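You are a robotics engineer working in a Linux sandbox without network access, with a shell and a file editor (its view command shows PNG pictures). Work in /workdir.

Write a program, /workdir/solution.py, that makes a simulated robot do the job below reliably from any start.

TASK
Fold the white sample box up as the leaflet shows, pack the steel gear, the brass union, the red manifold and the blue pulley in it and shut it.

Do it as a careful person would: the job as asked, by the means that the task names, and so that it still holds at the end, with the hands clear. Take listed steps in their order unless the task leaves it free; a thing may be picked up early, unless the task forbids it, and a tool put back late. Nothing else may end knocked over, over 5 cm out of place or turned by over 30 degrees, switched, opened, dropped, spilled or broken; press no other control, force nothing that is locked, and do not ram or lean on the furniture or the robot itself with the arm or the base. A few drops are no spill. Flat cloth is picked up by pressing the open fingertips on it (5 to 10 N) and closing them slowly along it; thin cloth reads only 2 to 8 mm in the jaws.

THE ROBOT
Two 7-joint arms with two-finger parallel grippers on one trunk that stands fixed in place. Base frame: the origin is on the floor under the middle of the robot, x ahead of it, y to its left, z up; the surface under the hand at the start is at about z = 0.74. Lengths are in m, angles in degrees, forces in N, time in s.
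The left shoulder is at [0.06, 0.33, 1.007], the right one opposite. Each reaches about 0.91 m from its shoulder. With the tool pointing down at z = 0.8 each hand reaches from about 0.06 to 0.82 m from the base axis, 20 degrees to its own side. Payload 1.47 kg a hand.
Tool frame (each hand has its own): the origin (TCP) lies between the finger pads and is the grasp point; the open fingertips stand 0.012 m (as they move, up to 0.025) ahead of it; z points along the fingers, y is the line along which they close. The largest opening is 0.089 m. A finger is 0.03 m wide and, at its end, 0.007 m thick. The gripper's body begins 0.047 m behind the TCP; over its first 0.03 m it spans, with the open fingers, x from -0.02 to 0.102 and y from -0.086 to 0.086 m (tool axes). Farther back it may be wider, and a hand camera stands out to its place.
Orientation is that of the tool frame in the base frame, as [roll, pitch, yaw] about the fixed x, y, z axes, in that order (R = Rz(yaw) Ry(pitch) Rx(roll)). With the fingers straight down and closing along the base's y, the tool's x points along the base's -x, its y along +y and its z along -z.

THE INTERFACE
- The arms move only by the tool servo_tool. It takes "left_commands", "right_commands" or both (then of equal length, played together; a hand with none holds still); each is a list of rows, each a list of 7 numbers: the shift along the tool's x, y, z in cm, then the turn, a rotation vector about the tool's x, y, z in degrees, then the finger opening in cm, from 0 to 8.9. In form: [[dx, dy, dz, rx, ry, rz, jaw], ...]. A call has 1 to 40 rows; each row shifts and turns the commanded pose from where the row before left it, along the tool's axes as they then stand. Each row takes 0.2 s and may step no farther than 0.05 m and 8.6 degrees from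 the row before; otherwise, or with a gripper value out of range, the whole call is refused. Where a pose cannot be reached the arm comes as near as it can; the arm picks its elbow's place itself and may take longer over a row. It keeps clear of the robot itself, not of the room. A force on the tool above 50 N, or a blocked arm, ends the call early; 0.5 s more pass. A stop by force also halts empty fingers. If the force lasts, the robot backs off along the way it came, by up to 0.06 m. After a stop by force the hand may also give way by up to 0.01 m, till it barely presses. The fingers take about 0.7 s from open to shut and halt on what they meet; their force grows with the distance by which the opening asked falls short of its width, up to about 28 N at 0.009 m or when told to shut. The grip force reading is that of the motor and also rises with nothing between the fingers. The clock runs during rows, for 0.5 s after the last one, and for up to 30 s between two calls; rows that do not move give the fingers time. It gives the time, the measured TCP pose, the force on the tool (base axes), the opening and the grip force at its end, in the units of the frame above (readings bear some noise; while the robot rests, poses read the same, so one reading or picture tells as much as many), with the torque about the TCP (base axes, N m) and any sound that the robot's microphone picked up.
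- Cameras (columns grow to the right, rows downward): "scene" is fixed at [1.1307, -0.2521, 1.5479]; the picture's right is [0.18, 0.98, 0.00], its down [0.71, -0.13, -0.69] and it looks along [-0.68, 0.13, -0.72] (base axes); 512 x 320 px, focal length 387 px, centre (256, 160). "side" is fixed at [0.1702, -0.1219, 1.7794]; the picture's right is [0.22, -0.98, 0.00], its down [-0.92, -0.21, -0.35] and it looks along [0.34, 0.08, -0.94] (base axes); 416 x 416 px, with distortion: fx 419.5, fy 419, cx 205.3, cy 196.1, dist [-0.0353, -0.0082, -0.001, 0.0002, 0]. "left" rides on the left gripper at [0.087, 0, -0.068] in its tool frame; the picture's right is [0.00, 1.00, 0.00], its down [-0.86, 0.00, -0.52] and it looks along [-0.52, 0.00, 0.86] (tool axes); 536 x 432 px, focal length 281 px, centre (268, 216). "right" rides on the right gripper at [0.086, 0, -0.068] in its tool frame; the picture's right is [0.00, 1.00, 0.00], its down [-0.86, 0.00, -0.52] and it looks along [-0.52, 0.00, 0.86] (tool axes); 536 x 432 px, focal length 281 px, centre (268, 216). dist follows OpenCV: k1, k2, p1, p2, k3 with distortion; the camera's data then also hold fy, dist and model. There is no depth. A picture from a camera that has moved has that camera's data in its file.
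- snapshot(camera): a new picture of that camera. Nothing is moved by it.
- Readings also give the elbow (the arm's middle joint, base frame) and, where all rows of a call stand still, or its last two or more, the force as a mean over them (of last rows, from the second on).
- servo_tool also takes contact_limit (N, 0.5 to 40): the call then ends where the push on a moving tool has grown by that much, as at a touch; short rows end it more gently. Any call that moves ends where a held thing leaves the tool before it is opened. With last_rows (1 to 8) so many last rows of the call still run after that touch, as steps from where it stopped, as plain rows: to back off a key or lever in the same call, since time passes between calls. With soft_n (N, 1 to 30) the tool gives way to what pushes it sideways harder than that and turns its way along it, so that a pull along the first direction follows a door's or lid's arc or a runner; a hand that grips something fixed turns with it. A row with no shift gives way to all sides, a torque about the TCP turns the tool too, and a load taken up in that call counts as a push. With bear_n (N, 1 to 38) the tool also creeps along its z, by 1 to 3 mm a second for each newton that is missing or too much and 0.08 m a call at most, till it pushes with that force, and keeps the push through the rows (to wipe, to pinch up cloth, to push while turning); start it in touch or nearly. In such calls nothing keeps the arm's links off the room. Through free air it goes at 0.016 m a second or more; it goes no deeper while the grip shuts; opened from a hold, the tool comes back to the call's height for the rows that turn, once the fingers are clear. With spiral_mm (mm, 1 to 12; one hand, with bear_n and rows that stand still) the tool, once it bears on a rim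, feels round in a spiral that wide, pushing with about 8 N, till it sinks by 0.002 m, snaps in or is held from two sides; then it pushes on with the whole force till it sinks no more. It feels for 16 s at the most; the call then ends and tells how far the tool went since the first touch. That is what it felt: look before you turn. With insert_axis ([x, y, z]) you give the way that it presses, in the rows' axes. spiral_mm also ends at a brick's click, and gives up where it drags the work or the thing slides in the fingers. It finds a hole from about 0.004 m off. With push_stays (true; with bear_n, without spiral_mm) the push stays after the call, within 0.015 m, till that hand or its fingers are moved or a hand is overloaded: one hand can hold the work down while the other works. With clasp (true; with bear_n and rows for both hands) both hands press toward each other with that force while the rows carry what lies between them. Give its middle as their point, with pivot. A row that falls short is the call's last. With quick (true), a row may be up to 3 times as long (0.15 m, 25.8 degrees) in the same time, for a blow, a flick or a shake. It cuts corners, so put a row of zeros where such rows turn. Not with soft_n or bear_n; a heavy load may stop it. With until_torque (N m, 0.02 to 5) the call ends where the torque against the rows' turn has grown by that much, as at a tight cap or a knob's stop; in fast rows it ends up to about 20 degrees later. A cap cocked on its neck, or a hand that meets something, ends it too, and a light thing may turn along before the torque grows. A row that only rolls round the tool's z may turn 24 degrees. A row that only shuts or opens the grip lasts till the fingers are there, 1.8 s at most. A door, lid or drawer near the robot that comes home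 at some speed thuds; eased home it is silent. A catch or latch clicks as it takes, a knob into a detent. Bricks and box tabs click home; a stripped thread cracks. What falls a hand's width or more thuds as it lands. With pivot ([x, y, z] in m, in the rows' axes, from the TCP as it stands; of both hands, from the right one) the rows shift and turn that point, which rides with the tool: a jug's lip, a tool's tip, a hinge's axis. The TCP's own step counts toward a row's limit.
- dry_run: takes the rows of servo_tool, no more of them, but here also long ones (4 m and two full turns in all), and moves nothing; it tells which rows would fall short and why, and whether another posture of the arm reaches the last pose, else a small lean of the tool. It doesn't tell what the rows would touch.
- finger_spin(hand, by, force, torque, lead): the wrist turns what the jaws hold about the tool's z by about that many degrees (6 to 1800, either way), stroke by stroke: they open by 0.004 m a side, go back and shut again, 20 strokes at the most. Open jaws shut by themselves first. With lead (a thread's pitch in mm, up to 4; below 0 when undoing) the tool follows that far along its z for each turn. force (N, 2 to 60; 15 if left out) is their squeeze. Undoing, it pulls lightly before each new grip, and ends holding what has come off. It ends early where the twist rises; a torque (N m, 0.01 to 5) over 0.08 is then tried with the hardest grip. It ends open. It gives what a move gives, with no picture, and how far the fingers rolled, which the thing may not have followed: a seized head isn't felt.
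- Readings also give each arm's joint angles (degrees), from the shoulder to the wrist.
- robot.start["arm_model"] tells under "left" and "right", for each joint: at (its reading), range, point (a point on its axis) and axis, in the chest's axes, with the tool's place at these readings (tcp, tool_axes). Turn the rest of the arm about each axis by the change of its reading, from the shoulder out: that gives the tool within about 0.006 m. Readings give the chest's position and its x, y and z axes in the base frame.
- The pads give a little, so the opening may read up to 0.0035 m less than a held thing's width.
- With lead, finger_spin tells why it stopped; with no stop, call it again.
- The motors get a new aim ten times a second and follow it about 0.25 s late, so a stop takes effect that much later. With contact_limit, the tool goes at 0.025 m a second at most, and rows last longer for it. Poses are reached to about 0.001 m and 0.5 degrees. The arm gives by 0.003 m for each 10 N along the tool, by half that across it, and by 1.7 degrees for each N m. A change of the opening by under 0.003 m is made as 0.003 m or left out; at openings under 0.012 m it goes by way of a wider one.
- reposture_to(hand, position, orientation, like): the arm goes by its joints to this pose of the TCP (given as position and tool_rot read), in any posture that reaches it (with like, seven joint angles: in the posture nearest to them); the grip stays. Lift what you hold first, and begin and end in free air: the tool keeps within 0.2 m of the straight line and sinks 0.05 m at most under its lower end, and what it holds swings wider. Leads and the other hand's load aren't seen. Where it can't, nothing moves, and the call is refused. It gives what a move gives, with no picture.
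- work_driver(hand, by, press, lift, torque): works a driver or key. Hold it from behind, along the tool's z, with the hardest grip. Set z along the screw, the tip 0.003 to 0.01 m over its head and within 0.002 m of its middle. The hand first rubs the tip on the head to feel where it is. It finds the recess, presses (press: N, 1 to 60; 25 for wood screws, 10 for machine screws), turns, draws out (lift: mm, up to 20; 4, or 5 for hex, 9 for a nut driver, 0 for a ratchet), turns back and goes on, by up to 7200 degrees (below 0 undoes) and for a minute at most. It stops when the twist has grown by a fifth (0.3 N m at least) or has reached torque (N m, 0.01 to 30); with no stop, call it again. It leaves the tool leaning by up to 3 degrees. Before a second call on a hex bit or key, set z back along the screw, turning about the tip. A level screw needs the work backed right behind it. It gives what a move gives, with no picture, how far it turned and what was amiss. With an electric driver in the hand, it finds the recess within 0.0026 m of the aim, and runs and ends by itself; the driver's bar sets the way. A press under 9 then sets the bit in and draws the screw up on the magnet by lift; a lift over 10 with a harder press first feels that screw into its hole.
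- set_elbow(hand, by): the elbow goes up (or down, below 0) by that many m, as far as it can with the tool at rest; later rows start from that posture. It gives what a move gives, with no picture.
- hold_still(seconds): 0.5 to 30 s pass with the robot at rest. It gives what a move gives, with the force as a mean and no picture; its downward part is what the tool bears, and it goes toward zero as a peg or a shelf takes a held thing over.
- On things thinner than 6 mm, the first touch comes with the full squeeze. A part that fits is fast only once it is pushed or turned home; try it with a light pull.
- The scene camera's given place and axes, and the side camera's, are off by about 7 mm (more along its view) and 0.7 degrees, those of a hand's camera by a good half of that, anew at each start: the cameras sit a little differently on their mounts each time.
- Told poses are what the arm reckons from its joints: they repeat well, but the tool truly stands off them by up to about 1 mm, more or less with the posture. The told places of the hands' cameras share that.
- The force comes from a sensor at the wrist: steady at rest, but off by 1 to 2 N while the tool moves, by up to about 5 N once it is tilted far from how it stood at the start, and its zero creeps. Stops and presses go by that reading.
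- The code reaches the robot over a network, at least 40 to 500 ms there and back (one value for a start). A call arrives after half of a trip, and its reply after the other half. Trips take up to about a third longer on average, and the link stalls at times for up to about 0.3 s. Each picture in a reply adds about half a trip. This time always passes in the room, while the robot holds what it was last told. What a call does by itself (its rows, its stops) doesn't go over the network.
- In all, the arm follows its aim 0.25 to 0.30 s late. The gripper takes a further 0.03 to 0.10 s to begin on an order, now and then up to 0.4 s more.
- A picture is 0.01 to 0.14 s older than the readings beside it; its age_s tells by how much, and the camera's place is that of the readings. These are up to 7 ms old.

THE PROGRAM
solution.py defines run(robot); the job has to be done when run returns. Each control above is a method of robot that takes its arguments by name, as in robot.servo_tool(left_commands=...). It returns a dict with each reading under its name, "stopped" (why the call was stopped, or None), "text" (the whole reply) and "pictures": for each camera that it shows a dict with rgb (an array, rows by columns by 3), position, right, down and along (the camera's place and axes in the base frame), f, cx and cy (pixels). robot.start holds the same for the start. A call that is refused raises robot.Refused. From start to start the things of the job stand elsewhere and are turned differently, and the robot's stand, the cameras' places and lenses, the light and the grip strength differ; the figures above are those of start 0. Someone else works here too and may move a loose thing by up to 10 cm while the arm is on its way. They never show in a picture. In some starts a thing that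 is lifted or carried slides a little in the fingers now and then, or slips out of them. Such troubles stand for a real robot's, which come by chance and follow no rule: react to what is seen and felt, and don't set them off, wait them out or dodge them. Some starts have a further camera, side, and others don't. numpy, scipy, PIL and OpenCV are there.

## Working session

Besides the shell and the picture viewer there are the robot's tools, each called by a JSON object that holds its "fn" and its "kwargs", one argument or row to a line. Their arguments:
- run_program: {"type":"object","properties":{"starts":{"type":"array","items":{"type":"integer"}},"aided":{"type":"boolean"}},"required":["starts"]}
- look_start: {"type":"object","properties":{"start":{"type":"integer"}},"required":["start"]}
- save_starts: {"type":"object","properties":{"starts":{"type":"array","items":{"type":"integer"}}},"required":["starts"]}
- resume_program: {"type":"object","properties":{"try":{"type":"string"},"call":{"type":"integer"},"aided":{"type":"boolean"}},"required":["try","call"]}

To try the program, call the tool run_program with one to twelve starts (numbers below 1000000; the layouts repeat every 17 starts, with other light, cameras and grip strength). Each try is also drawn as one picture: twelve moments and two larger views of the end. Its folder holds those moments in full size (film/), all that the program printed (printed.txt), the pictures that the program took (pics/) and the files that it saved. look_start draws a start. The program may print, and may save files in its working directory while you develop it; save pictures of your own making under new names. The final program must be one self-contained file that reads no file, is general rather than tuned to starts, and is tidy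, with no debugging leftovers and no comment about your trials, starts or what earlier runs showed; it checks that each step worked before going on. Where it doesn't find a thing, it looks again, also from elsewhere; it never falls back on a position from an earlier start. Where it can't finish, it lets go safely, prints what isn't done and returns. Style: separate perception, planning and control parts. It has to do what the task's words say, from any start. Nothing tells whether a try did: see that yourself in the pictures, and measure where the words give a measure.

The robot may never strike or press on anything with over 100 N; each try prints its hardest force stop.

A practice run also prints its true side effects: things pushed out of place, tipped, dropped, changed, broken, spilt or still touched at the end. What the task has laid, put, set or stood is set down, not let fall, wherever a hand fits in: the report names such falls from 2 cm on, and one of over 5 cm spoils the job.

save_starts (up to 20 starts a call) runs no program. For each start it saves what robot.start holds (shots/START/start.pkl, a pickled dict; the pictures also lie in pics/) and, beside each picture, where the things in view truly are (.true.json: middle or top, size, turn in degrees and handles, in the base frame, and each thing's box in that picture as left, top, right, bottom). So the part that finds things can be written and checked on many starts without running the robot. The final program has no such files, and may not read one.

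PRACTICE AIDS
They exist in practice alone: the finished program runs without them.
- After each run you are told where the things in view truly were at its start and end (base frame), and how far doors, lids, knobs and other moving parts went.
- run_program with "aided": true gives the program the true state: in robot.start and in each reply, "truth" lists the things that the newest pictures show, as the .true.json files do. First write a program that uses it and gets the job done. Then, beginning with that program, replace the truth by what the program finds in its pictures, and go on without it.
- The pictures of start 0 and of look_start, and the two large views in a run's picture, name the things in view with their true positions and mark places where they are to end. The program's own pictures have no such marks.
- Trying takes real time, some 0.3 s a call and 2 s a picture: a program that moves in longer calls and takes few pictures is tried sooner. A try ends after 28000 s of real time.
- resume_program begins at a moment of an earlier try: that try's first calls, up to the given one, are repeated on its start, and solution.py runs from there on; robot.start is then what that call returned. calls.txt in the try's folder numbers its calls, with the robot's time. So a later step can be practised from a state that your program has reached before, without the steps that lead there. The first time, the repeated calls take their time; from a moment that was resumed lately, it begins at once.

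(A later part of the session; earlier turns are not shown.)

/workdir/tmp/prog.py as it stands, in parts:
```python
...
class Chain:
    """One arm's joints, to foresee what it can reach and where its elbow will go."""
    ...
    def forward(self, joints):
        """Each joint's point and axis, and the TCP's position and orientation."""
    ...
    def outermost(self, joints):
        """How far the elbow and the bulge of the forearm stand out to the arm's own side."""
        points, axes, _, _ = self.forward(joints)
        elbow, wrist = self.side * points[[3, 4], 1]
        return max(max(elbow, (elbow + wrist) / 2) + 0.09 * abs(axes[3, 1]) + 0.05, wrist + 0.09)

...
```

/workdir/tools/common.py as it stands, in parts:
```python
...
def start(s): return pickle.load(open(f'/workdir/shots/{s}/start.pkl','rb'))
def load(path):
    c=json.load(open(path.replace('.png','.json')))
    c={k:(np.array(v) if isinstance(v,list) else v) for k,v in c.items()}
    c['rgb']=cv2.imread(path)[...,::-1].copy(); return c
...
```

```bash
cd /workdir && cat src/1_perception.py; ls runs | tail -20; cat tools/lg.sh
```

```text
# =============================================================================
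# Perception
# =============================================================================

def fill(shape, polygons):
    """A mask of polygons given in pixels."""
    mask = np.zeros(shape, np.uint8)
    for polygon in polygons:
        cv2.fillPoly(mask, [np.round(np.clip(polygon, -4000, 4000) * 16).astype(np.int32)], 1, shift=4)
    return mask


def hull(pixels):
    return cv2.convexHull(pixels.astype(np.float32))[:, 0]


def disc(radius):
    return cv2.getStructuringElement(cv2.MORPH_ELLIPSE, (2 * radius + 1, 2 * radius + 1))


def pick(image, pixels):
    """The image's values at the nearest pixels; zero outside it."""
    u, v = np.round(pixels[..., 0]).astype(int), np.round(pixels[..., 1]).astype(int)
    inside = (u >= 0) & (v >= 0) & (u < image.shape[1]) & (v < image.shape[0])
    return image[v * inside, u * inside] * inside


class Lens:
    """What is learnt about one hand camera: how it sits on its mount, and the table's colour in it."""

    def __init__(self):
        self.mount = np.zeros(6)
        self.table_colour = None

    def learn_colour(self, rgb):
        """The table is the warmest large area in a picture."""
        colours = cv2.GaussianBlur(rgb, (0, 0), 2).reshape(-1, 3)
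        colours = colours[colours.max(axis=1) > 40]
        warmth = np.log(colours[:, 0] / colours[:, 2])
        self.table_colour = np.median(colours[abs(warmth - np.percentile(warmth, 90)) < 0.12], axis=0)


class View:
    """One picture of a hand camera, with colours taken relative to the table's."""

    def __init__(self, picture, lens, jaw):
        self.lens = lens
        self.told_position = np.array(picture['position'], float)
        self.told_axes = np.array([picture[key] for key in ('right', 'down', 'along')], float)
        self.focal = vec(picture['f'], picture.get('fy', picture['f']))
        self.centre = vec(picture['cx'], picture['cy']) - 0.5
        rgb = picture['rgb'].astype(np.float32) + 1
        if picture.get('dist') is not None:
            matrix = vec((self.focal[0], 0, self.centre[0]), (0, self.focal[1], self.centre[1]), (0, 0, 1))
            rgb = np.maximum(cv2.undistort(rgb, matrix, np.array(picture['dist'], float)), 1)
        if lens.table_colour is None:
            lens.learn_colour(rgb)
        self.shape = rgb.shape[:2]
        red, green, blue = cv2.split(cv2.GaussianBlur(rgb / lens.table_colour, (0, 0), 0.7))
        self.brightness = red
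        self.greenish, self.bluish = np.log(green / red), np.log(blue / red)
        # Nil on the table and the floor, however they are lit; high on the card.
        self.whiteness = np.clip(np.minimum(blue - red, 2 * red - 0.9 * blue), 0, None)
        white = (self.whiteness > 0.27 * red) & (red > 0.45)
        brown = (abs(self.greenish) < 0.12) & (abs(self.bluish) < 0.2)
        self.clear = self.beside_fingers(jaw, dark=(red < 0.9) & ~brown)
        self.card = (2 * white.astype(np.float32) - 1) * self.clear
        self.table = brown & self.clear

    def beside_fingers(self, jaw, dark):
        """Where the hand's own fingers do not hide the scene."""
        axes = vec((0, 1, 0), (-0.857, 0, -0.515), (-0.515, 0, 0.857))
        seen = [(corners(*block) - CAMERA_ON_TOOL) @ axes.T for block in finger_blocks(jaw)]
        zone = fill(self.shape, [hull(c[:, :2] / c[:, 2:] * self.focal + self.centre) for c in seen])
        hidden = cv2.morphologyEx(cv2.dilate(zone, disc(25)) & dark, cv2.MORPH_OPEN, disc(3))
        return cv2.dilate(cv2.morphologyEx(hidden, cv2.MORPH_CLOSE, disc(6)), disc(4)) == 0

    def pixels_on_level(self, z):
        return self.on_level(np.stack(np.indices(self.shape)[::-1], axis=-1), z)

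    def discount_beyond(self, table):
        """White beyond the table may well be the robot, and a thin white line along its edge is the table's own."""
        inside = table.inside(self.pixels_on_level(TABLE_HEIGHT))
        self.card[(self.card > 0) & (inside < 0)] = 0.25
        self.whiteness = np.where(abs(inside) < 0.012, cv2.morphologyEx(self.whiteness, cv2.MORPH_OPEN, disc(2)),
                                  self.whiteness)

    def camera(self):
        """The camera's position and axes, corrected for its mount."""
        mount = self.lens.mount
        return (self.told_position + mount[:3] @ self.told_axes,
                cv2.Rodrigues(np.radians(mount[3:]))[0] @ self.told_axes)

    def project(self, points):
        position, axes = self.camera()
        seen = (points - position) @ axes.T
        return seen[..., :2] / np.maximum(seen[..., 2:], 0.01) * self.focal + self.centre

    def on_level(self, pixels, z):
        """The points at height z that these pixels show."""
        position, axes = self.camera()
        rays = (pixels - self.centre) / self.focal @ axes[:2] + axes[2]
        return position + rays * (z - position[2]) / rays[..., 2:]


# ----- The box ----------------------------------------------------------------

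# Points on the box's outline in one view: the panel of each, its place and
# outward normal in the cutting pattern, and that normal in the picture.
Edge = namedtuple('Edge', 'panel flat outward across')


def faces(view, box):
    """For each panel its placement, and the height in the pattern of the face that the view sees."""
    position = view.camera()[0]
    for name, (R, shift) in box.placements().items():
        yield name, R, shift, CARD * ((position - shift) @ R[:, 2] > CARD / 2)


def silhouette(view, box):
    return fill(view.shape, [view.project(PANELS[name].outline @ R[:, :2].T + face * R[:, 2] + shift)
                             for name, R, shift, face in faces(view, box)])


def outline_in(view, box):
    """The points of the box's edges that stand out against the background."""
    covered, found = silhouette(view, box), []
    for index, (name, R, shift, face) in enumerate(faces(view, box)):
        flat, outward = RIMS[name][0] + Z * face, RIMS[name][1]
        at, ahead, beyond = (view.project((flat + 0.001 * way) @ R.T + shift)
                             for way in (0, np.cross(Z, outward), outward))
        across = (ahead - at)[:, ::-1] * (1, -1)
        across /= np.linalg.norm(across, axis=1, keepdims=True) + 1e-9
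        across *= np.sign(np.sum(across * (beyond - at), axis=1, keepdims=True))
        keep = pick(covered, at - 3 * across) > 0
        for distance in (2, 5):
            keep &= (pick(covered, at + distance * across) == 0) & pick(view.clear, at + distance * across)
        found.append((np.full(keep.sum(), index), flat[keep], outward[keep], across[keep]))
    return Edge(*(np.concatenate(column) for column in zip(*found)))


def in_space(box, edge, flat=None):
    R, shift = (np.array(column)[edge.panel] for column in zip(*box.placements().values()))
    return np.einsum('nij,nj->ni', R, edge.flat if flat is None else flat) + shift


def edge_offsets(view, pixels, across, span):
    """How far outward the card's edge is seen from each pixel; nan where there is none."""
    if not len(pixels):
        return np.zeros(0)
    steps = np.arange(-span - 1.5, span + 1.6, 0.5)
    grid = (pixels[:, None] + steps[:, None] * across[:, None]).astype(np.float32)
    profile = cv2.remap(view.whiteness, grid, None, cv2.INTER_LINEAR, borderMode=cv2.BORDER_REPLICATE)
    drop = profile[:, :-4] - profile[:, 4:]
    drop *= profile[:, 4:] < 0.7 * profile[:, :-4]
    best = np.argmax(drop[:, 1:-1], axis=1) + 1
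    before, peak, after = (drop[np.arange(len(best)), best + k] for k in (-1, 0, 1))
    offsets = steps[best + 2] + 0.25 * (after - before) / np.maximum(2 * peak - before - after, 1e-6)
    return np.where((peak > 0.12) & (peak >= np.maximum(before, after)), offsets, np.nan)


def agreement(views, box):
    """The share of the box's outline that the views show where it is expected."""
    offsets = []
    for view in views:
        edge = outline_in(view, box)
        offsets.extend(edge_offsets(view, view.project(in_space(box, edge)), edge.across, 4))
    return np.mean(np.abs(offsets) < 2.5) if offsets else 0.0


def search_box(views, box, distance, swing, step):
    """The place near this one, on a grid, at which the box's outline fits the views best."""
    shifts = np.arange(-distance, distance + 1e-6, step)
    shifts = np.array([(x, y, 0) for x in shifts for y in shifts])
    probes = []
    for view in views:
        edge = outline_in(view, box)
        for inward in (1, -1):
            points = in_space(box, edge, edge.flat - inward * 0.7 * step * edge.outward)
            probes.append((view, inward, box.frame.local(points)[::3]))
    best = (-np.inf, box)
    for dyaw in np.arange(-swing, swing + 1e-6, 300 * step):
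        frame = box.frame.moved(dyaw=dyaw)
        score = sum(inward * pick(view.card, view.project(frame.point(local) + shifts[:, None])).sum(axis=1)
                    for view, inward, local in probes)
        if score.max() > best[0]:
            best = (score.max(), box.placed(frame.moved(*shifts[score.argmax(), :2])))
    return best[1]


def best_folds(views, box, choices):
    """The box with the choice of angles that fits the views best; ties go to the expected ones."""
    def score(angles):
        trial = box.folded(angles)
        fit = sum((silhouette(view, trial) * view.card).sum() for view in views)
        return fit - 1.5 * sum(abs(angle - box.angles[name]) for name, angle in angles.items())
    return box.folded(max(choices, key=score))


def fit_box(views, box, doubts, lenses=()):
    """Fits the box's place, its folds and the given cameras' mounts to the edges in the views.

    `doubts` tells for each fold to be fitted by how much it may differ from the given angle.
    """
    spread = np.concatenate([(0.05, 0.05, 20.0), list(doubts.values())]
                            + [(0.005,) * 3 + (0.6,) * 3] * len(lenses))

    def apply(values):
        values = values * spread
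        for k, lens in enumerate(lenses):
            lens.mount = values[3 + len(doubts) + 6 * k:][:6]
        angles = {name: box.angles[name] + change for name, change in zip(doubts, values[3:])}
        return box.placed(box.frame.moved(*values[:3])).folded(angles)

    def positions(values, edges):
        trial = apply(values)
        return np.concatenate([np.sum(view.project(in_space(trial, edge)) * edge.across, axis=1)
                               for view, edge in edges])

    values = np.zeros(len(spread))
    for span in (12, 9, 6, 4, 3, 2, 2):
        trial = apply(values)
        edges = [(view, outline_in(view, trial)) for view in views]
        offsets = np.concatenate([edge_offsets(view, view.project(in_space(trial, edge)), edge.across, span)
                                  for view, edge in edges])
        weights = np.nan_to_num(1 / (1 + (offsets / (0.35 * span)) ** 2))
        now = positions(values, edges)
        slopes = np.array([(positions(values + 0.001 * unit, edges) - now) / 0.001
                           for unit in np.eye(len(values))])
        values = values + np.linalg.solve(slopes * weights @ slopes.T + np.eye(len(values)),
                                          slopes @ (weights * np.nan_to_num(offsets)) - values)
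    return apply(values)


def track_box(views, box, unsure):
    """The box as the views show it, given where it is expected, or None.

    `unsure` holds a list of possible angles for each fold, or group of folds, just worked on.
    """
    doubts = {name: 3.0 for name, angle in box.angles.items() if angle}
    doubts.update({name: 8.0 for choices in unsure for name in choices[0]})
    best, best_share = None, 0.66
    for moved in (False, True):
        found = search_box(views, box, 0.14, 40, 0.01) if moved else box
        found = fit_box(views, found, {})
        for choices in unsure:
            found = best_folds(views, found, choices)
        found = fit_box(views, found, {name: doubt for name, doubt in doubts.items()
                                       if not (name in LOCKED and found.is_locked())})
        share = agreement(views, found)
        if share > best_share:
            best, best_share = found, share
        if best_share > 0.85:
            break
    return best


# ----- The table and the parts ------------------------------------------------

class Table:
    """The outline of the table top, and the ground that tall things such as the leaflet take up."""

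    CELL = 0.004
    CORNER = vec(0.1, -0.8)

    def __init__(self, views, box):
        cells = np.stack(np.meshgrid(np.arange(230), np.arange(400)), axis=-1)
        ground = box.frame.origin[2]
        points = self.in_base(cells, ground)
        bare = np.any([pick(view.table, view.project(points)) for view in views], axis=0)
        white = np.any([pick(view.card, view.project(points)) > 0 for view in views], axis=0)
        bare = cv2.morphologyEx(bare.astype(np.uint8), cv2.MORPH_OPEN, disc(2))
        _, labels, stats, _ = cv2.connectedComponentsWithStats(bare)
        bare &= (stats[:, cv2.CC_STAT_AREA] * self.CELL ** 2 > 0.004)[labels]
        if not bare.any():
            raise Trouble('the table is not to be seen')
        outline = hull(cells[bare > 0])
        top = fill(bare.shape, [outline])
        blank = fill(bare.shape, [self.in_cells(PANELS[name].outline @ R[:, :2].T + shift)
                                  for name, (R, shift) in box.placements().items()])
        taken = top & cv2.dilate(white.astype(np.uint8), disc(3)) & ~bare & ~cv2.dilate(blank, disc(1))
        taken &= cv2.dilate(cv2.morphologyEx(taken, cv2.MORPH_OPEN, disc(10)), disc(5))
        self.outline = self.in_base(outline, 0)[:, :2].astype(np.float32)
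        self.ends = {'right': self.outline[:, 1].min(), 'left': self.outline[:, 1].max()}
        self.edge_distances, self.room_distances = self.signed_distances(top), self.signed_distances(1 - taken)
        self.tall_points = np.vstack([self.in_base(cells[self.cut_at(taken, height)][::2], ground + height)
                                      for height in np.arange(0, 0.3, 0.03)])

    def in_base(self, cells, z):
        return np.concatenate([cells * self.CELL + self.CORNER, np.full((*cells.shape[:-1], 1), z)], axis=-1)

    def in_cells(self, points):
        return (points[..., :2] - self.CORNER) / self.CELL

    def cut_at(self, taken, height):
        """The rim of the tall things at that height; the leaflet leans away from the robot."""
        cut = taken & np.roll(taken, int(0.35 * height / self.CELL), axis=1)
        return cut > cv2.erode(cut, disc(1))

    def signed_distances(self, mask):
        inside, outside = (cv2.distanceTransform(m, cv2.DIST_L2, 5) for m in (mask, 1 - mask))
        return np.clip((inside - outside + 0.5 - mask) * self.CELL, -1, 1)

    def inside(self, points):
        """How far the points lie inside the table's edge."""
        return pick(self.edge_distances + 1, self.in_cells(points)) - 1

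    def room(self, points):
        """How far the points lie from anything tall."""
        return pick(self.room_distances, self.in_cells(points))


Part = namedtuple('Part', 'name frame fit')


def coloured_like(view, name, box):
    """The pixels that have the part's colour."""
    green, blue = view.greenish, view.bluish
    if name == 'red manifold':
        mask = green < -0.3
    elif name == 'blue pulley':
        mask = blue > 0.95
    elif name == 'brass union':
        mask = (blue - 2 * green < -0.25) & (green > -0.2)
    else:
        mask = (blue > 0.25) & (blue < 0.85) & (green > 0.1) & (green < 0.45) & (view.brightness > 0.5)
        mask &= cv2.dilate(silhouette(view, box), disc(3)) == 0
    return (mask & view.clear).astype(np.uint8)


def find_part(view, name, box, table):
    """The part where this view shows it whole, with how well it fits (0 to 1), or None."""
    kind, ground = KINDS[name], box.frame.origin[2]
    points = view.pixels_on_level(ground + kind.pieces[0][:, 2].mean())
    mask = coloured_like(view, name, box) & (table.inside(points) > 0) & (table.room(points) > 0)
    mask = cv2.morphologyEx(cv2.morphologyEx(mask, cv2.MORPH_CLOSE, disc(2)), cv2.MORPH_OPEN, disc(1))
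    whole = cv2.erode(view.clear.astype(np.uint8), disc(2), borderValue=0)
    yaws = np.arange(0, 180, 180 if kind.is_round else 5)
    best = None
    for contour in cv2.findContours(mask, cv2.RETR_EXTERNAL, cv2.CHAIN_APPROX_NONE)[0]:
        if cv2.contourArea(contour) < 60 or not pick(whole, contour[:, 0]).all():
            continue
        blob = fill(view.shape, [contour[:, 0]])
        x, y, _ = points[blob > 0].mean(axis=0)
        shapes = (fill(view.shape, [hull(view.project(Frame(x, y, yaw, ground).point(piece)))
                                    for piece in kind.pieces]) for yaw in yaws)
        fits = np.array([np.count_nonzero(shape & blob) / np.count_nonzero(shape | blob) for shape in shapes])
        if fits.max() > (best.fit if best else 0.45):
            yaw = bearing(np.exp(30 * fits) @ [level(2 * yaw) for yaw in yaws]) / 2
            best = Part(name, Frame(x, y, yaw, ground), fits.max())
    return best
041_start5
042_start13
042_start15
042_start17
042_start2
042_start8
042_start9
043_start0
043_start1
043_start10
043_start11
043_start15
043_start2
043_start3
043_start4
043_start5
043_start6
043_start7
043_start8
044_start5
#!/bin/bash
# lg.sh run from to [width]: compact log lines
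awk -v a=$2 -v b=$3 '{ if ($1+0>0) n=$1+0; if (n>=a && n<=b) print }' /workdir/runs/$1/log.txt | sed -E 's/STOP stopped in row [0-9]+ \((left|right) hand\): the force on the tool changed.*/TOUCH/; s/ [a-zA-Z]+~-?[0-9]+//g; s/ o[0-9-]+ s([2-9][0-9])//g' | grep -v ' snap ' | cut -c1-${4:-200}
```

```bash
cd /workdir && cut -c1-200 runs/044_start5/log.txt | tail -120
```

```text
## cwd /workdir/runs/044_start5
## {'bottom': 0.0, 'front wall': 0.0, 'wall top': 0.0, 'inner wall': 0.0, 'back wall': 0.0, 'lid': 0.0, 'flap': 0.0, 'far side': np.float64(94.25749057480348), 'far wing': 0.0, 'far back ear': np.floa
1 336 travel<hover  |l [-0.4 149.6 120.1] F[-0.2 -0.5 -0.3] w50 o0 s48 |r [146.5 -211.8 120.0] F[-0.4 -0.4 -0.3] w0 o84 s76 | 482 40 -1.0 NS=97 NFE~-45 NBE=-45 fS~94 fFE=-39 fBE=-39 
2 338 travel<hover  |l [-0.6 39.4 100.3] F[-0.1 -0.2 -0.4] w50 o0 s51 |r [147.0 -101.6 100.4] F[-0.5 -0.0 0.0] w0 o129 s66 | 482 40 -1.0 NS=97 NFE=-45 NBE=-45 fS=94 fFE=-39 fBE=-39 
3 snap left
4 snap right
   agreement 0.82
5 340 hold<sweep_ears  |l [-0.8 39.5 16.2] F[0.3 -0.4 -0.3] w50 o0 s49 | 482 40 -1.0 NS=97 NFE=-45 NBE=-45 fS=94 fFE=-39 fBE=-39 
6 342 touch<hold_down  |l [-0.6 39.4 8.6] F[-0.5 -0.2 0.6] w50 o0 s49 | 482 40 -1.0 NS=97 NFE=-45 NBE=-45 fS=94 fFE=-39 fBE=-39 STOP stopped in row 1 (left hand): the force on the tool changed by as m
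7 344 hold_down<hold  |l [-2.2 39.7 7.7] F[-1.8 -1.1 29.7] w53 o0 s48 | 482 40 -1.0 NS=97 NFE=-45 NBE=-45 fS=94 fFE=-39 fBE=-39 
8 347 hold_down<hold  |l [-2.3 39.7 7.7] F[-0.3 -1.4 29.1] w53 o0 s47 | 482 40 -1.0 NS=97 NFE=-45 NBE=-45 fS=94 fFE=-39 fBE=-39 
9 348 travel<sweep_ears  |r [147.0 -99.2 96.3] F[-0.4 0.2 0.4] w0 o130 s66 | 482 40 -1.0 NS=97 NFE=-45 NBE=-45 fS=94 fFE=-39 fBE=-39 
10 349 sweep_ears<repeat  |r [147.2 -99.2 16.4] F[-0.5 -0.1 0.0] w0 o143 s67 | 482 40 -1.0 NS=97 NFE~-45 NBE=-45 fS=94 fFE=-39 fBE=-39 
11 353 sweep_ears<repeat  |r [81.0 -136.4 17.3] F[1.0 -1.9 1.1] w0 o123 s68 | 482 40 -1.0 NS=97 NFE=-45 NBE=-45 fS=93 fFE=33 fBE=-39 
12 357 sweep_ears<repeat  |r [66.4 -54.8 16.6] F[-0.9 0.1 -0.5] w0 o157 s59 | 482 40 -1.0 NS=97 NFE=-45 NBE=-45 fS=87 fFE=166 fBE=-39 
13 360 sweep_ears<repeat  |r [57.8 -118.5 17.1] F[-0.5 0.1 0.2] w0 o127 s65 | 482 40 -1.0 NS=97 NFE=-45 NBE=-45 fS=86 fFE=87 fBE=-39 
14 361 sweep_ears<repeat  |r [57.6 -118.4 96.0] F[-0.5 0.3 -0.3] w0 o104 s62 | 482 40 -1.0 NS=97 NFE=-45 NBE=-45 fS=86 fFE=87 fBE=-39 
15 363 travel<sweep_ears  |r [-147.0 -99.4 97.0] F[-0.2 0.2 -0.1] w0 o34 s38 | 482 40 -1.0 NS=97 NFE=-45 NBE=-45 fS=86 fFE=87 fBE=-39 
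16 364 sweep_ears<repeat  |r [-146.4 -99.4 17.0] F[-0.5 0.4 -0.2] w0 o87 s35 | 482 40 -1.0 NS=97 NFE=-45 NBE=-45 fS=86 fFE=87 fBE=-39 
17 368 sweep_ears<repeat  |r [-91.7 -142.5 16.8] F[-1.8 -0.4 0.4] w0 o77 s38 | 482 40 -1.0 NS=97 NFE=16 NBE=-45 fS=86 fFE=87 fBE=-39 STOP stopped in row 7 (right hand): the force on the tool changed b
18 370 sweep_ears<repeat  |r [-146.6 -97.9 15.6] F[-0.6 -0.2 0.2] w0 o89 s35 | 482 40 -1.0 NS=96 NBE=-45 fS=86 fFE=87 fBE=-39 
## turning the front ears in: an ear catches on the wall
19 371 withdraw<withdraw  |r [-146.5 -98.0 130.2] F[-0.2 0.2 -0.1] w0 o22 s38 | 482 40 -1.0 NS=96 NBE=-45 fS=86 fFE=87 fBE=-39 
20 373 let_go<withdraw  |l [-7.9 39.9 68.0] F[0.0 -0.3 -0.3] w49 o0 s47 | 478 43 -1.0 NS=96 NBE=-45 fS=86 fFE=87 fBE=-39 STOP stopped in row 4 (left hand): the held thing left the tool; the commanded 
21 374 let_go<withdraw  |l [1.5 36.7 129.6] F[0.0 -0.4 -0.4] w49 o0 s52 | 478 43 -1.0 NS=96 NBE=-45 fS=86 fFE=87 fBE=-39 
22 378 travel<views_from  |l [3.9 320.1 216.7] F[-0.2 -0.1 -0.2] w0 o0 s57 |r [4.4 -146.4 217.2] F[-0.4 0.4 -0.3] w0 o38 s56 | 478 43 -1.0 NS~96 NBE~-45 fS=86 fFE=87 fBE~-39 
23 snap left
24 snap right
   agreement 0.95
## look 478 42 -1.3 err -0.0 -1.2 -0.3 fS 87/86 fBE -38/~-39 fFE 85/87 NS 97/~96 NBE -44/~-45 NFE -0/-0
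25 382 reposture<travel  |r [4.9 -146.0 216.7] F[-0.4 0.3 -0.2] w0 o86 s65 | 478 43 -1.0 NS~96 NBE~-45 fS=86 fFE=87 fBE~-39 
26 384 travel<hover  |l [-0.0 149.1 119.0] F[0.1 0.1 -0.7] w50 o0 s47 |r [-147.0 -211.6 120.0] F[-0.9 -0.0 -0.1] w0 o119 s18 | 478 43 -1.0 NS=96 NBE=-45 fS~86 fFE~87 fBE=-39 
27 385 reposture<travel  |r [-146.8 -211.4 120.1] F[-0.6 0.1 -0.1] w0 o116 s17 | 478 43 -1.0 NS=96 NBE=-45 fS~86 fFE~87 fBE=-39 
28 386 travel<hover  |l [-1.6 39.6 99.3] F[-0.2 -0.1 -0.3] w50 o0 s50 |r [-146.6 -100.9 100.1] F[-0.4 0.2 -0.2] w0 o137 s26 | 478 43 -1.0 NS=96 NBE=-45 fS=86 fFE=87 fBE=-39 
29 snap left
30 snap right
   agreement 0.92
31 388 hold<sweep_ears  |l [-1.6 39.6 14.5] F[0.5 0.0 -0.3] w50 o0 s48 | 478 43 -1.0 NS=96 NBE=-45 fS=86 fFE=87 fBE=-39 
32 389 touch<hold_down  |l [-1.1 40.0 8.6] F[-0.5 -0.1 0.8] w50 o0 s48 | 478 43 -1.0 NS=96 NBE=-45 fS=86 fFE=87 fBE=-39 STOP stopped in row 1 (left hand): the force on the tool changed by as much as w
33 391 hold_down<hold  |l [-2.1 39.7 7.3] F[-0.6 -1.3 29.1] w53 o0 s47 | 478 43 -1.0 NS=96 NBE=-45 fS=86 fFE=87 fBE=-39 
34 393 travel<ease_side  |r [-60.7 -54.9 96.2] F[-0.4 0.1 0.1] w0 o185 s59 | 478 43 -1.0 NS=96 NBE=-45 fS=86 fFE=87 fBE=-39 
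35 397 ease_side<sweep_ears  |r [-58.4 -55.9 96.3] F[-0.4 -0.0 0.0] w0 o182 s59 | 477 42 -2.0 NS=83 NBE=-45 fS=86 fFE=87 fBE=-39 
36 398 travel<sweep_ears  |r [-143.9 -100.1 95.9] F[-0.1 0.1 0.1] w0 o127 s25 | 477 42 -2.0 NS=83 NBE=-45 fS=86 fFE=87 fBE=-39 
37 399 sweep_ears<repeat  |r [-144.6 -99.3 17.0] F[-0.2 -0.0 -0.2] w0 o161 s37 | 477 42 -2.0 NS=83 NBE=-45 fS=86 fFE=87 fBE=-39 
38 403 sweep_ears<repeat  |r [-77.5 -135.3 16.4] F[-1.0 -0.6 0.1] w0 o170 s42 | 477 42 -2.0 NS=91 NFE=40 NBE=-45 fS=86 fFE=87 fBE=-39 
39 407 sweep_ears<repeat  |r [-64.6 -54.3 16.3] F[0.1 -0.1 0.0] w0 o219 s56 | 477 42 -2.0 NS=89 NFE=164 NBE=-45 fS=86 fFE=87 fBE=-39 
40 410 sweep_ears<repeat  |r [-55.7 -117.5 16.0] F[0.3 0.4 0.1] w0 o190 s48 | 477 42 -2.0 NS=89 NFE=87 NBE=-45 fS=86 fFE=87 fBE=-39 
41 411 sweep_ears<repeat  |r [-55.3 -117.4 96.2] F[-0.2 -0.2 -0.1] w0 o129 s50 | 477 42 -2.0 NS=89 NFE=87 NBE=-45 fS=86 fFE=87 fBE=-39 
42 413 let_go<sweep_ears  |l [-10.0 41.3 74.8] F[0.1 0.0 -0.3] w49 o0 s46 | 474 44 -2.0 NS=89 NFE=87 NBE=-45 fS=86 fFE=87 fBE=-39 STOP stopped in row 4 (left hand): the held thing left the tool; the c
43 414 let_go<sweep_ears  |l [-0.5 38.3 106.9] F[0.1 -0.3 -0.7] w49 o0 s50 | 474 44 -2.0 NS=89 NFE=87 NBE=-45 fS=86 fFE=87 fBE=-39 
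44 415 part_hands<sweep_ears  |l [-2.2 148.8 126.9] F[0.3 0.2 -0.6] w49 o0 s47 |r [-50.7 -228.9 115.9] F[-0.0 0.5 0.0] w0 o102 s39 | 474 44 -2.0 NS~89 NFE=87 NBE=-45 fS~86 fFE~87 fBE=-39 
45 419 travel<views_from  |l [-0.5 321.0 217.3] F[0.0 -0.3 -0.3] w0 o0 s57 |r [5.6 -144.2 217.3] F[-0.1 0.3 -0.2] w0 o72 s61 | 474 44 -2.0 NS~89 NFE=87 NBE~-45 fS=86 fFE=87 fBE~-39 
46 snap left
47 snap right
   agreement 0.94
## look 474 43 -1.8 err 0.1 -0.9 0.2 fS 87/86 fBE -39/~-39 fFE 85/87 NS 89/~89 NBE -44/~-45 NFE 86/87
48 422 travel<hover  |l [145.6 210.2 119.4] F[-0.5 -0.9 -0.3] w0 o0 s68 |r [0.7 -150.9 119.9] F[-0.2 0.1 -0.2] w51 o5 s46 | 474 44 -2.0 NS=89 NFE=87 NBE~-45 fS=86 fFE=87 fBE=-39 
49 423 reposture<travel  |r [1.2 -150.9 119.5] F[-0.2 -0.1 -0.2] w51 o-18 s46 | 474 44 -2.0 NS=89 NFE=87 NBE~-45 fS=86 fFE=87 fBE=-39 
50 425 travel<hover  |l [145.7 100.3 100.2] F[0.0 -0.3 -0.4] w0 o0 s56 |r [0.4 -41.2 99.8] F[-0.4 0.2 -0.5] w51 o2 s19 | 474 44 -2.0 NS=89 NFE=87 NBE~-45 fS=86 fFE=87 fBE=-39 
51 snap left
52 snap right
   agreement 0.81
53 427 hold<sweep_ears  |r [1.4 -40.9 15.9] F[-0.3 0.2 -0.2] w51 o10 s8 | 474 44 -2.0 NS=89 NFE=87 NBE~-45 fS=86 fFE=87 fBE=-39 
54 428 touch<hold_down  |r [-0.3 -41.0 8.7] F[-0.8 -0.3 0.5] w51 o11 s7 | 475 44 -2.0 NS=89 NFE=87 NBE~-45 fS=86 fFE=87 fBE=-39 STOP stopped in row 1 (right hand): the force on the tool changed by as 
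55 430 hold_down<hold  |r [-1.4 -40.7 7.8] F[-0.2 1.9 27.2] w53 o10 s7 | 475 44 -2.0 NS=89 NFE=87 NBE~-45 fS=86 fFE=87 fBE=-39 
56 432 hold_down<hold  |r [-1.6 -40.6 7.7] F[-0.7 0.7 27.8] w53 o12 s7 | 475 44 -2.0 NS=89 NFE=87 NBE~-45 fS=86 fFE=87 fBE=-39 
57 433 travel<sweep_ears  |l [144.7 97.3 96.8] F[0.1 -0.2 -0.3] w0 o0 s56 | 475 44 -2.0 NS=89 NFE=87 NBE~-45 fS=86 fFE=87 fBE=-39 
58 434 sweep_ears<repeat  |l [144.3 97.0 16.2] F[0.1 0.0 -0.1] w0 o0 s54 | 475 44 -2.0 NS=89 NFE=87 NBE~-45 fS=86 fFE=87 fBE=-39 
59 439 sweep_ears<repeat  |l [77.5 133.5 16.5] F[0.6 0.3 -0.3] w0 o0 s55 | 475 44 -2.0 NS=89 NFE=87 NBE~-45 fS=91 fFE=87 fBE=40 
60 442 sweep_ears<repeat  |l [59.1 55.7 16.8] F[-0.4 0.1 -0.4] w0 o0 s46 | 475 44 -2.0 NS=89 NFE=87 NBE=-45 fS=87 fFE=87 fBE=158 
61 445 sweep_ears<repeat  |l [58.7 119.8 17.0] F[0.0 -0.2 0.1] w0 o0 s53 | 475 44 -2.0 NS=89 NFE=87 NBE~-45 fS=86 fFE=87 fBE=83 
62 447 sweep_ears<repeat  |l [58.9 120.3 96.0] F[-0.4 -0.1 -0.1] w0 o0 s59 | 475 44 -2.0 NS=89 NFE=87 NBE~-45 fS=86 fFE=87 fBE=83 
63 449 travel<sweep_ears  |l [-148.0 96.0 96.1] F[0.1 -0.1 -0.4] w0 o0 s27 | 475 44 -2.0 NS=89 NFE=87 NBE=-45 fS=86 fFE=87 fBE=83 
64 450 sweep_ears<repeat  |l [-148.5 95.5 15.9] F[-0.2 0.2 0.2] w0 o0 s23 | 475 44 -2.0 NS=89 NFE=87 NBE=-45 fS=86 fFE=87 fBE~83 
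65 455 sweep_ears<repeat  |l [-81.7 132.5 15.6] F[-0.3 0.8 0.0] w0 o0 s32 | 475 44 -2.0 NS=91 NFE=87 NBE=39 fS=86 fFE=87 fBE~83 
66 458 sweep_ears<repeat  |l [-62.6 55.3 16.5] F[0.5 0.4 0.1] w0 o0 s42 | 475 44 -2.0 NS=88 NFE=87 NBE=161 fS=86 fFE=87 fBE=83 
67 461 sweep_ears<repeat  |l [-62.0 118.5 16.1] F[0.0 -0.1 -0.2] w0 o0 s36 | 475 44 -2.0 NS=88 NFE=87 NBE=84 fS=86 fFE=87 fBE=83 
68 462 sweep_ears<repeat  |l [-62.2 118.9 96.1] F[0.0 0.0 0.1] w0 o0 s39 | 475 44 -2.0 NS=88 NFE=87 NBE=84 fS=86 fFE=87 fBE=83 
69 464 let_go<sweep_ears  |r [-6.7 -43.7 74.2] F[-0.5 -0.2 -0.1] w49 o-2 s19 | 472 42 -2.0 NS=88 NFE=87 NBE=84 fS=86 fFE=87 fBE=83 STOP stopped in row 4 (right hand): the held thing left the tool; the
70 465 let_go<sweep_ears  |r [0.5 -38.0 107.5] F[-0.2 -0.0 -0.2] w49 o-1 s22 | 472 42 -2.0 NS=88 NFE=87 NBE=84 fS=86 fFE=87 fBE=83 
71 466 part_hands<sweep_ears  |l [-59.5 230.9 115.9] F[-0.2 -0.2 -0.1] w0 o0 s35 |r [0.5 -147.7 127.3] F[-0.5 -0.0 -0.2] w49 o-31 s45 | 472 42 -2.0 NS~88 NFE=87 NBE=84 fS~86 fFE=87 fBE~83 
72 468 travel<views_from  |l [-42.0 256.6 144.7] F[-0.2 -0.3 0.6] w0 o0 s40 |r [2.0 -139.9 165.6] F[-0.3 0.2 -0.5] w0 o-41 s48 | 472 42 -2.0 NS~88 NFE=87 NBE=84 fS~86 fFE=87 fBE~83 STOP stopped in row
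## look 474 43 -1.8 err 2.1 1.1 0.2 fS 87/~86 fBE -39/~83 fFE 85/87 NS 89/~88 NBE -44/84 NFE 86/87
## rs.values()])
                          ^^^^^^^^^^^^^^^^^^^^^^^^^^^^^^^^^^^^^^^^^^^^^^^^^^^^^^^^
  File "solution.py", line 1859, in wrapped
    try: return old(self,*a,**k)
                ~~~^^^^^^^^^^^^^
  File "solution.py", line 1535, in look_at_box
    views = self.views_from(box.frame, left=(aside, 0.41, height, 90), right=(aside, -0.23, height, -90))
  File "solution.py", line 1494, in views_from
    self.arms.travel(goals, rest=3, leeway=0.1)
    ~~~~~~~~~~~~~~~~^^^^^^^^^^^^^^^^^^^^^^^^^^^
  File "solution.py", line 1030, in travel
    self.move(routes, step=0.02 if self.carrying else 0.04, rest=rest)
    ~~~~~~~~~^^^^^^^^^^^^^^^^^^^^^^^^^^^^^^^^^^^^^^^^^^^^^^^^^^^^^^^^^
  File "solution.py", line 1008, in move
    raise Trouble(stop)
<run_path>.Trouble: stopped in row 3 (right hand): the arm was blocked (forearm on something outside); the commanded pose is now the measured one

## t 468 calls 72 real 201 NS~88 NFE=87 NBE=84 fS~86 fFE=87 fBE~83
```

```bash
cd /workdir && for r in 042_start17 042_start9 042_start13 043_start0 043_start1 043_start3 043_start4 043_start6 043_start7 043_start8 043_start11 043_start15 043_start2; do echo "== $r $(grep '## spot' runs/$r/log.txt | cut -c1-170)"; grep -o '^[0-9]* [0-9]* [a-z_<]* .*|r [^|]* o-\?[0-9]* s[0-9]*' runs/$r/log.txt | sed -E 's/^([0-9]+) [0-9]+ ([a-z_<]+) .*o(-?[0-9]+) s([0-9]+)$/\1 \2 \3 \4/' | awk '$3<8 || $4<12' | awk '{k=$2; if(!(k in m)||$3<m[k]) m[k]=$3; if(!(k in s)||$4<s[k]) s[k]=$4; n[k]=$1} END{for(k in m) printf "%s@%d o%d s%d; ", k,n[k],m[k],s[k]; print ""}'; done
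```

```text
== 042_start17 ## spot [0.47 0.04 0.74] 0 edge 0.304 {'right': np.float32(-0.564), 'left': np.float32(0.6640001)}
pry<crease@104 o263 s11; touch<pry@105 o267 s11; overfold<crease@115 o235 s3; travel<views_from@8 o0 s63; 
== 042_start9 ## spot [0.46 0.04 0.74] -5 edge 0.256 {'right': np.float32(-0.564), 'left': np.float32(0.66)}
pry<crease@109 o278 s9; touch<pry@110 o282 s9; overfold<crease@120 o249 s1; travel<hover@99 o231 s11; travel<views_from@8 o-2 s63; 
== 042_start13 ## spot [0.465 0.06  0.74 ] 0 edge 0.356 {'right': np.float32(-0.472), 'left': np.float32(0.76800007)}
travel<views_from@3 o1 s80; 
== 043_start0 ## spot [0.475 0.04  0.74 ] 0 edge 0.308 {'right': np.float32(-0.564), 'left': np.float32(0.6640001)}
overfold<crease@130 o233 s7; travel<views_from@8 o-1 s63; 
== 043_start1 ## spot [0.465 0.06  0.74 ] 0 edge 0.252 {'right': np.float32(-0.564), 'left': np.float32(0.66)}
travel<views_from@3 o2 s80; 
== 043_start3 ## spot [0.505 0.    0.74 ] 0 edge 0.404 {'right': np.float32(-0.46), 'left': np.float32(0.7480001)}
grip<set_down@45 o5 s41; travel<pick_up@36 o6 s42; travel<set_down@42 o2 s41; part_hands<sweep_ears@194 o3 s44; set_down<carry@46 o-5 s41; travel<views_from@141 o0 s59; touch<set_down@44 o5 s41; 
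== 043_start4 ## spot [0.475 0.04  0.74 ] 0 edge 0.308 {'right': np.float32(-0.516), 'left': np.float32(0.7120001)}
pry<crease@75 o187 s10; touch<pry@74 o190 s10; overfold<crease@83 o163 s6; travel<views_from@8 o-3 s63; 
== 043_start6 
travel<views_from@9 o0 s63; 
== 043_start7 ## spot [0.505 0.    0.74 ] 0 edge 0.408 {'right': np.float32(-0.516), 'left': np.float32(0.708)}
reposture<travel@264 o204 s9; hold_down<hold@349 o279 s6; travel<views_from@8 o0 s63; 
== 043_start8 ## spot [0.415 0.08  0.74 ] 0 edge 0.256 {'right': np.float32(-0.464), 'left': np.float32(0.7640001)}
pry<crease@84 o185 s10; touch<pry@85 o188 s10; overfold<crease@94 o155 s3; part_hands<sweep_ears@123 o-22 s34; travel<views_from@8 o-1 s62; 
== 043_start11 ## spot [0.46 0.06 0.74] 0 edge 0.256 {'right': np.float32(-0.468), 'left': np.float32(0.7560001)}
overfold<crease@100 o156 s7; part_hands<sweep_ears@129 o-10 s37; travel<views_from@77 o-1 s43; 
== 043_start15 ## spot [0.415 0.06  0.74 ] -10 edge 0.256 {'right': np.float32(-0.464), 'left': np.float32(0.76000005)}
sweep_ears<repeat@139 o100 s10; grip<set_down@24 o-23 s39; travel<set_down@21 o-4 s39; part_hands<sweep_ears@167 o-8 s25; reposture<travel@14 o7 s59; travel<hover@148 o5 s29; set_down<carry@22 o-12 s39; travel<views_from@3 o1 s80; touch<set_down@23 o-23 s39; 
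== 043_start2 ## spot [0.5  0.   0.74] 0 edge 0.404 {'right': np.float32(-0.516), 'left': np.float32(0.708)}
travel<views_from@3 o2 s80; 
```

```bash
cd /workdir && cat > tmp/q1.py <<'EOF'
import pickle,numpy as np
exec(open('/workdir/tmp/prog.py').read())
np.set_printoptions(precision=0,suppress=True,linewidth=200)
d=pickle.load(open('runs/044_start5/dev.pkl','rb'))
st=pickle.load(open('shots/5/start.pkl','rb'))
c=Chain('right',st['arm_model']['right'],np.array(st['chest position']))
print(c.limits.T)
for n,w,h,k in d['q']:
    if n in (1,2,22,25,26,27,28,44,45,48,49,50,53,69,70,71,72):
        q=np.array(h['right'][3]); pts=c.forward(q)[0]
        print(n,w,q,'elbow',pts[3]*1000,'wrist',pts[4]*1000,'out %.0f'%(1000*c.outermost(q)))
EOF
tools/py tmp/q1.py; grep '## spot' runs/043_start5/log.txt
```

```text
[[-175. -116. -175.   -3. -175.  -95. -175.]
 [ 175.  118.  175.  181.  175.  178.  175.]]
1 travel [ 32.  28. -20.  95.  11.  59.  99.] elbow [ 223. -249. 1242.] wrist [ 550. -186. 1132.] out 385
2 travel [ 38.  37. -17.  84.  12.  61. 109.] elbow [ 241. -210. 1210.] wrist [ 555.  -88. 1111.] out 340
22 travel [ 44.   1. -16. 113.   0.  66. 119.] elbow [ 110. -301. 1299.] wrist [ 413. -139. 1228.] out 431
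25 reposture [110.  12. -87. 113.  13.  67. 109.] elbow [  87. -252. 1293.] wrist [ 409. -127. 1228.] out 383
26 travel [ 157.   39. -127.  153.   36.   59.   93.] elbow [ -73. -229. 1253.] wrist [ 251. -170. 1131.] out 350
27 reposture [ 158.   39. -127.  153.   36.   59.   94.] elbow [ -70. -232. 1256.] wrist [ 252. -170. 1131.] out 353
28 travel [ 149.   27. -105.  141.   35.   52.  110.] elbow [ -19. -223. 1273.] wrist [ 259.  -80. 1111.] out 332
44 part_hands [ 136.   21. -115.  141.   25.   51.   94.] elbow [  31. -236. 1288.] wrist [ 340. -188. 1127.] out 367
45 travel [114.   9. -89. 114.  10.  66. 112.] elbow [  89. -266. 1296.] wrist [ 404. -128. 1228.] out 397
48 travel [ 123.   -4. -102.  135.   26.   39.   94.] elbow [ 121. -330. 1298.] wrist [ 391. -209. 1109.] out 464
49 reposture [117. -10. -95. 135.  18.  37. 100.] elbow [ 131. -355. 1295.] wrist [ 392. -216. 1105.] out 487
50 travel [ 156.  -22. -121.  127.   -1.   29.  124.] elbow [ 202. -345. 1268.] wrist [ 405. -135. 1074.] out 467
53 hold [ 167.  -33. -134.  128.  -11.   18.  128.] elbow [ 253. -336. 1233.] wrist [ 409. -138.  988.] out 459
69 let_go [ 156.  -24. -122.  130.   -5.   25.  125.] elbow [ 212. -349. 1262.] wrist [ 397. -141. 1048.] out 471
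70 let_go [ 153.  -22. -118.  127.   -2.   30.  125.] elbow [ 199. -349. 1269.] wrist [ 404. -135. 1081.] out 470
71 part_hands [109. -12. -87. 136.  14.  37. 103.] elbow [ 129. -369. 1294.] wrist [ 389. -221. 1110.] out 500
72 travel [ 96. -14. -73. 132.   9.  42. 109.] elbow [ 116. -380. 1295.] wrist [ 391. -218. 1148.] out 510
## spot [0.47 0.04 0.74] 0 edge 0.356 {'right': np.float32(-0.464), 'left': np.float32(0.7560001)}
```

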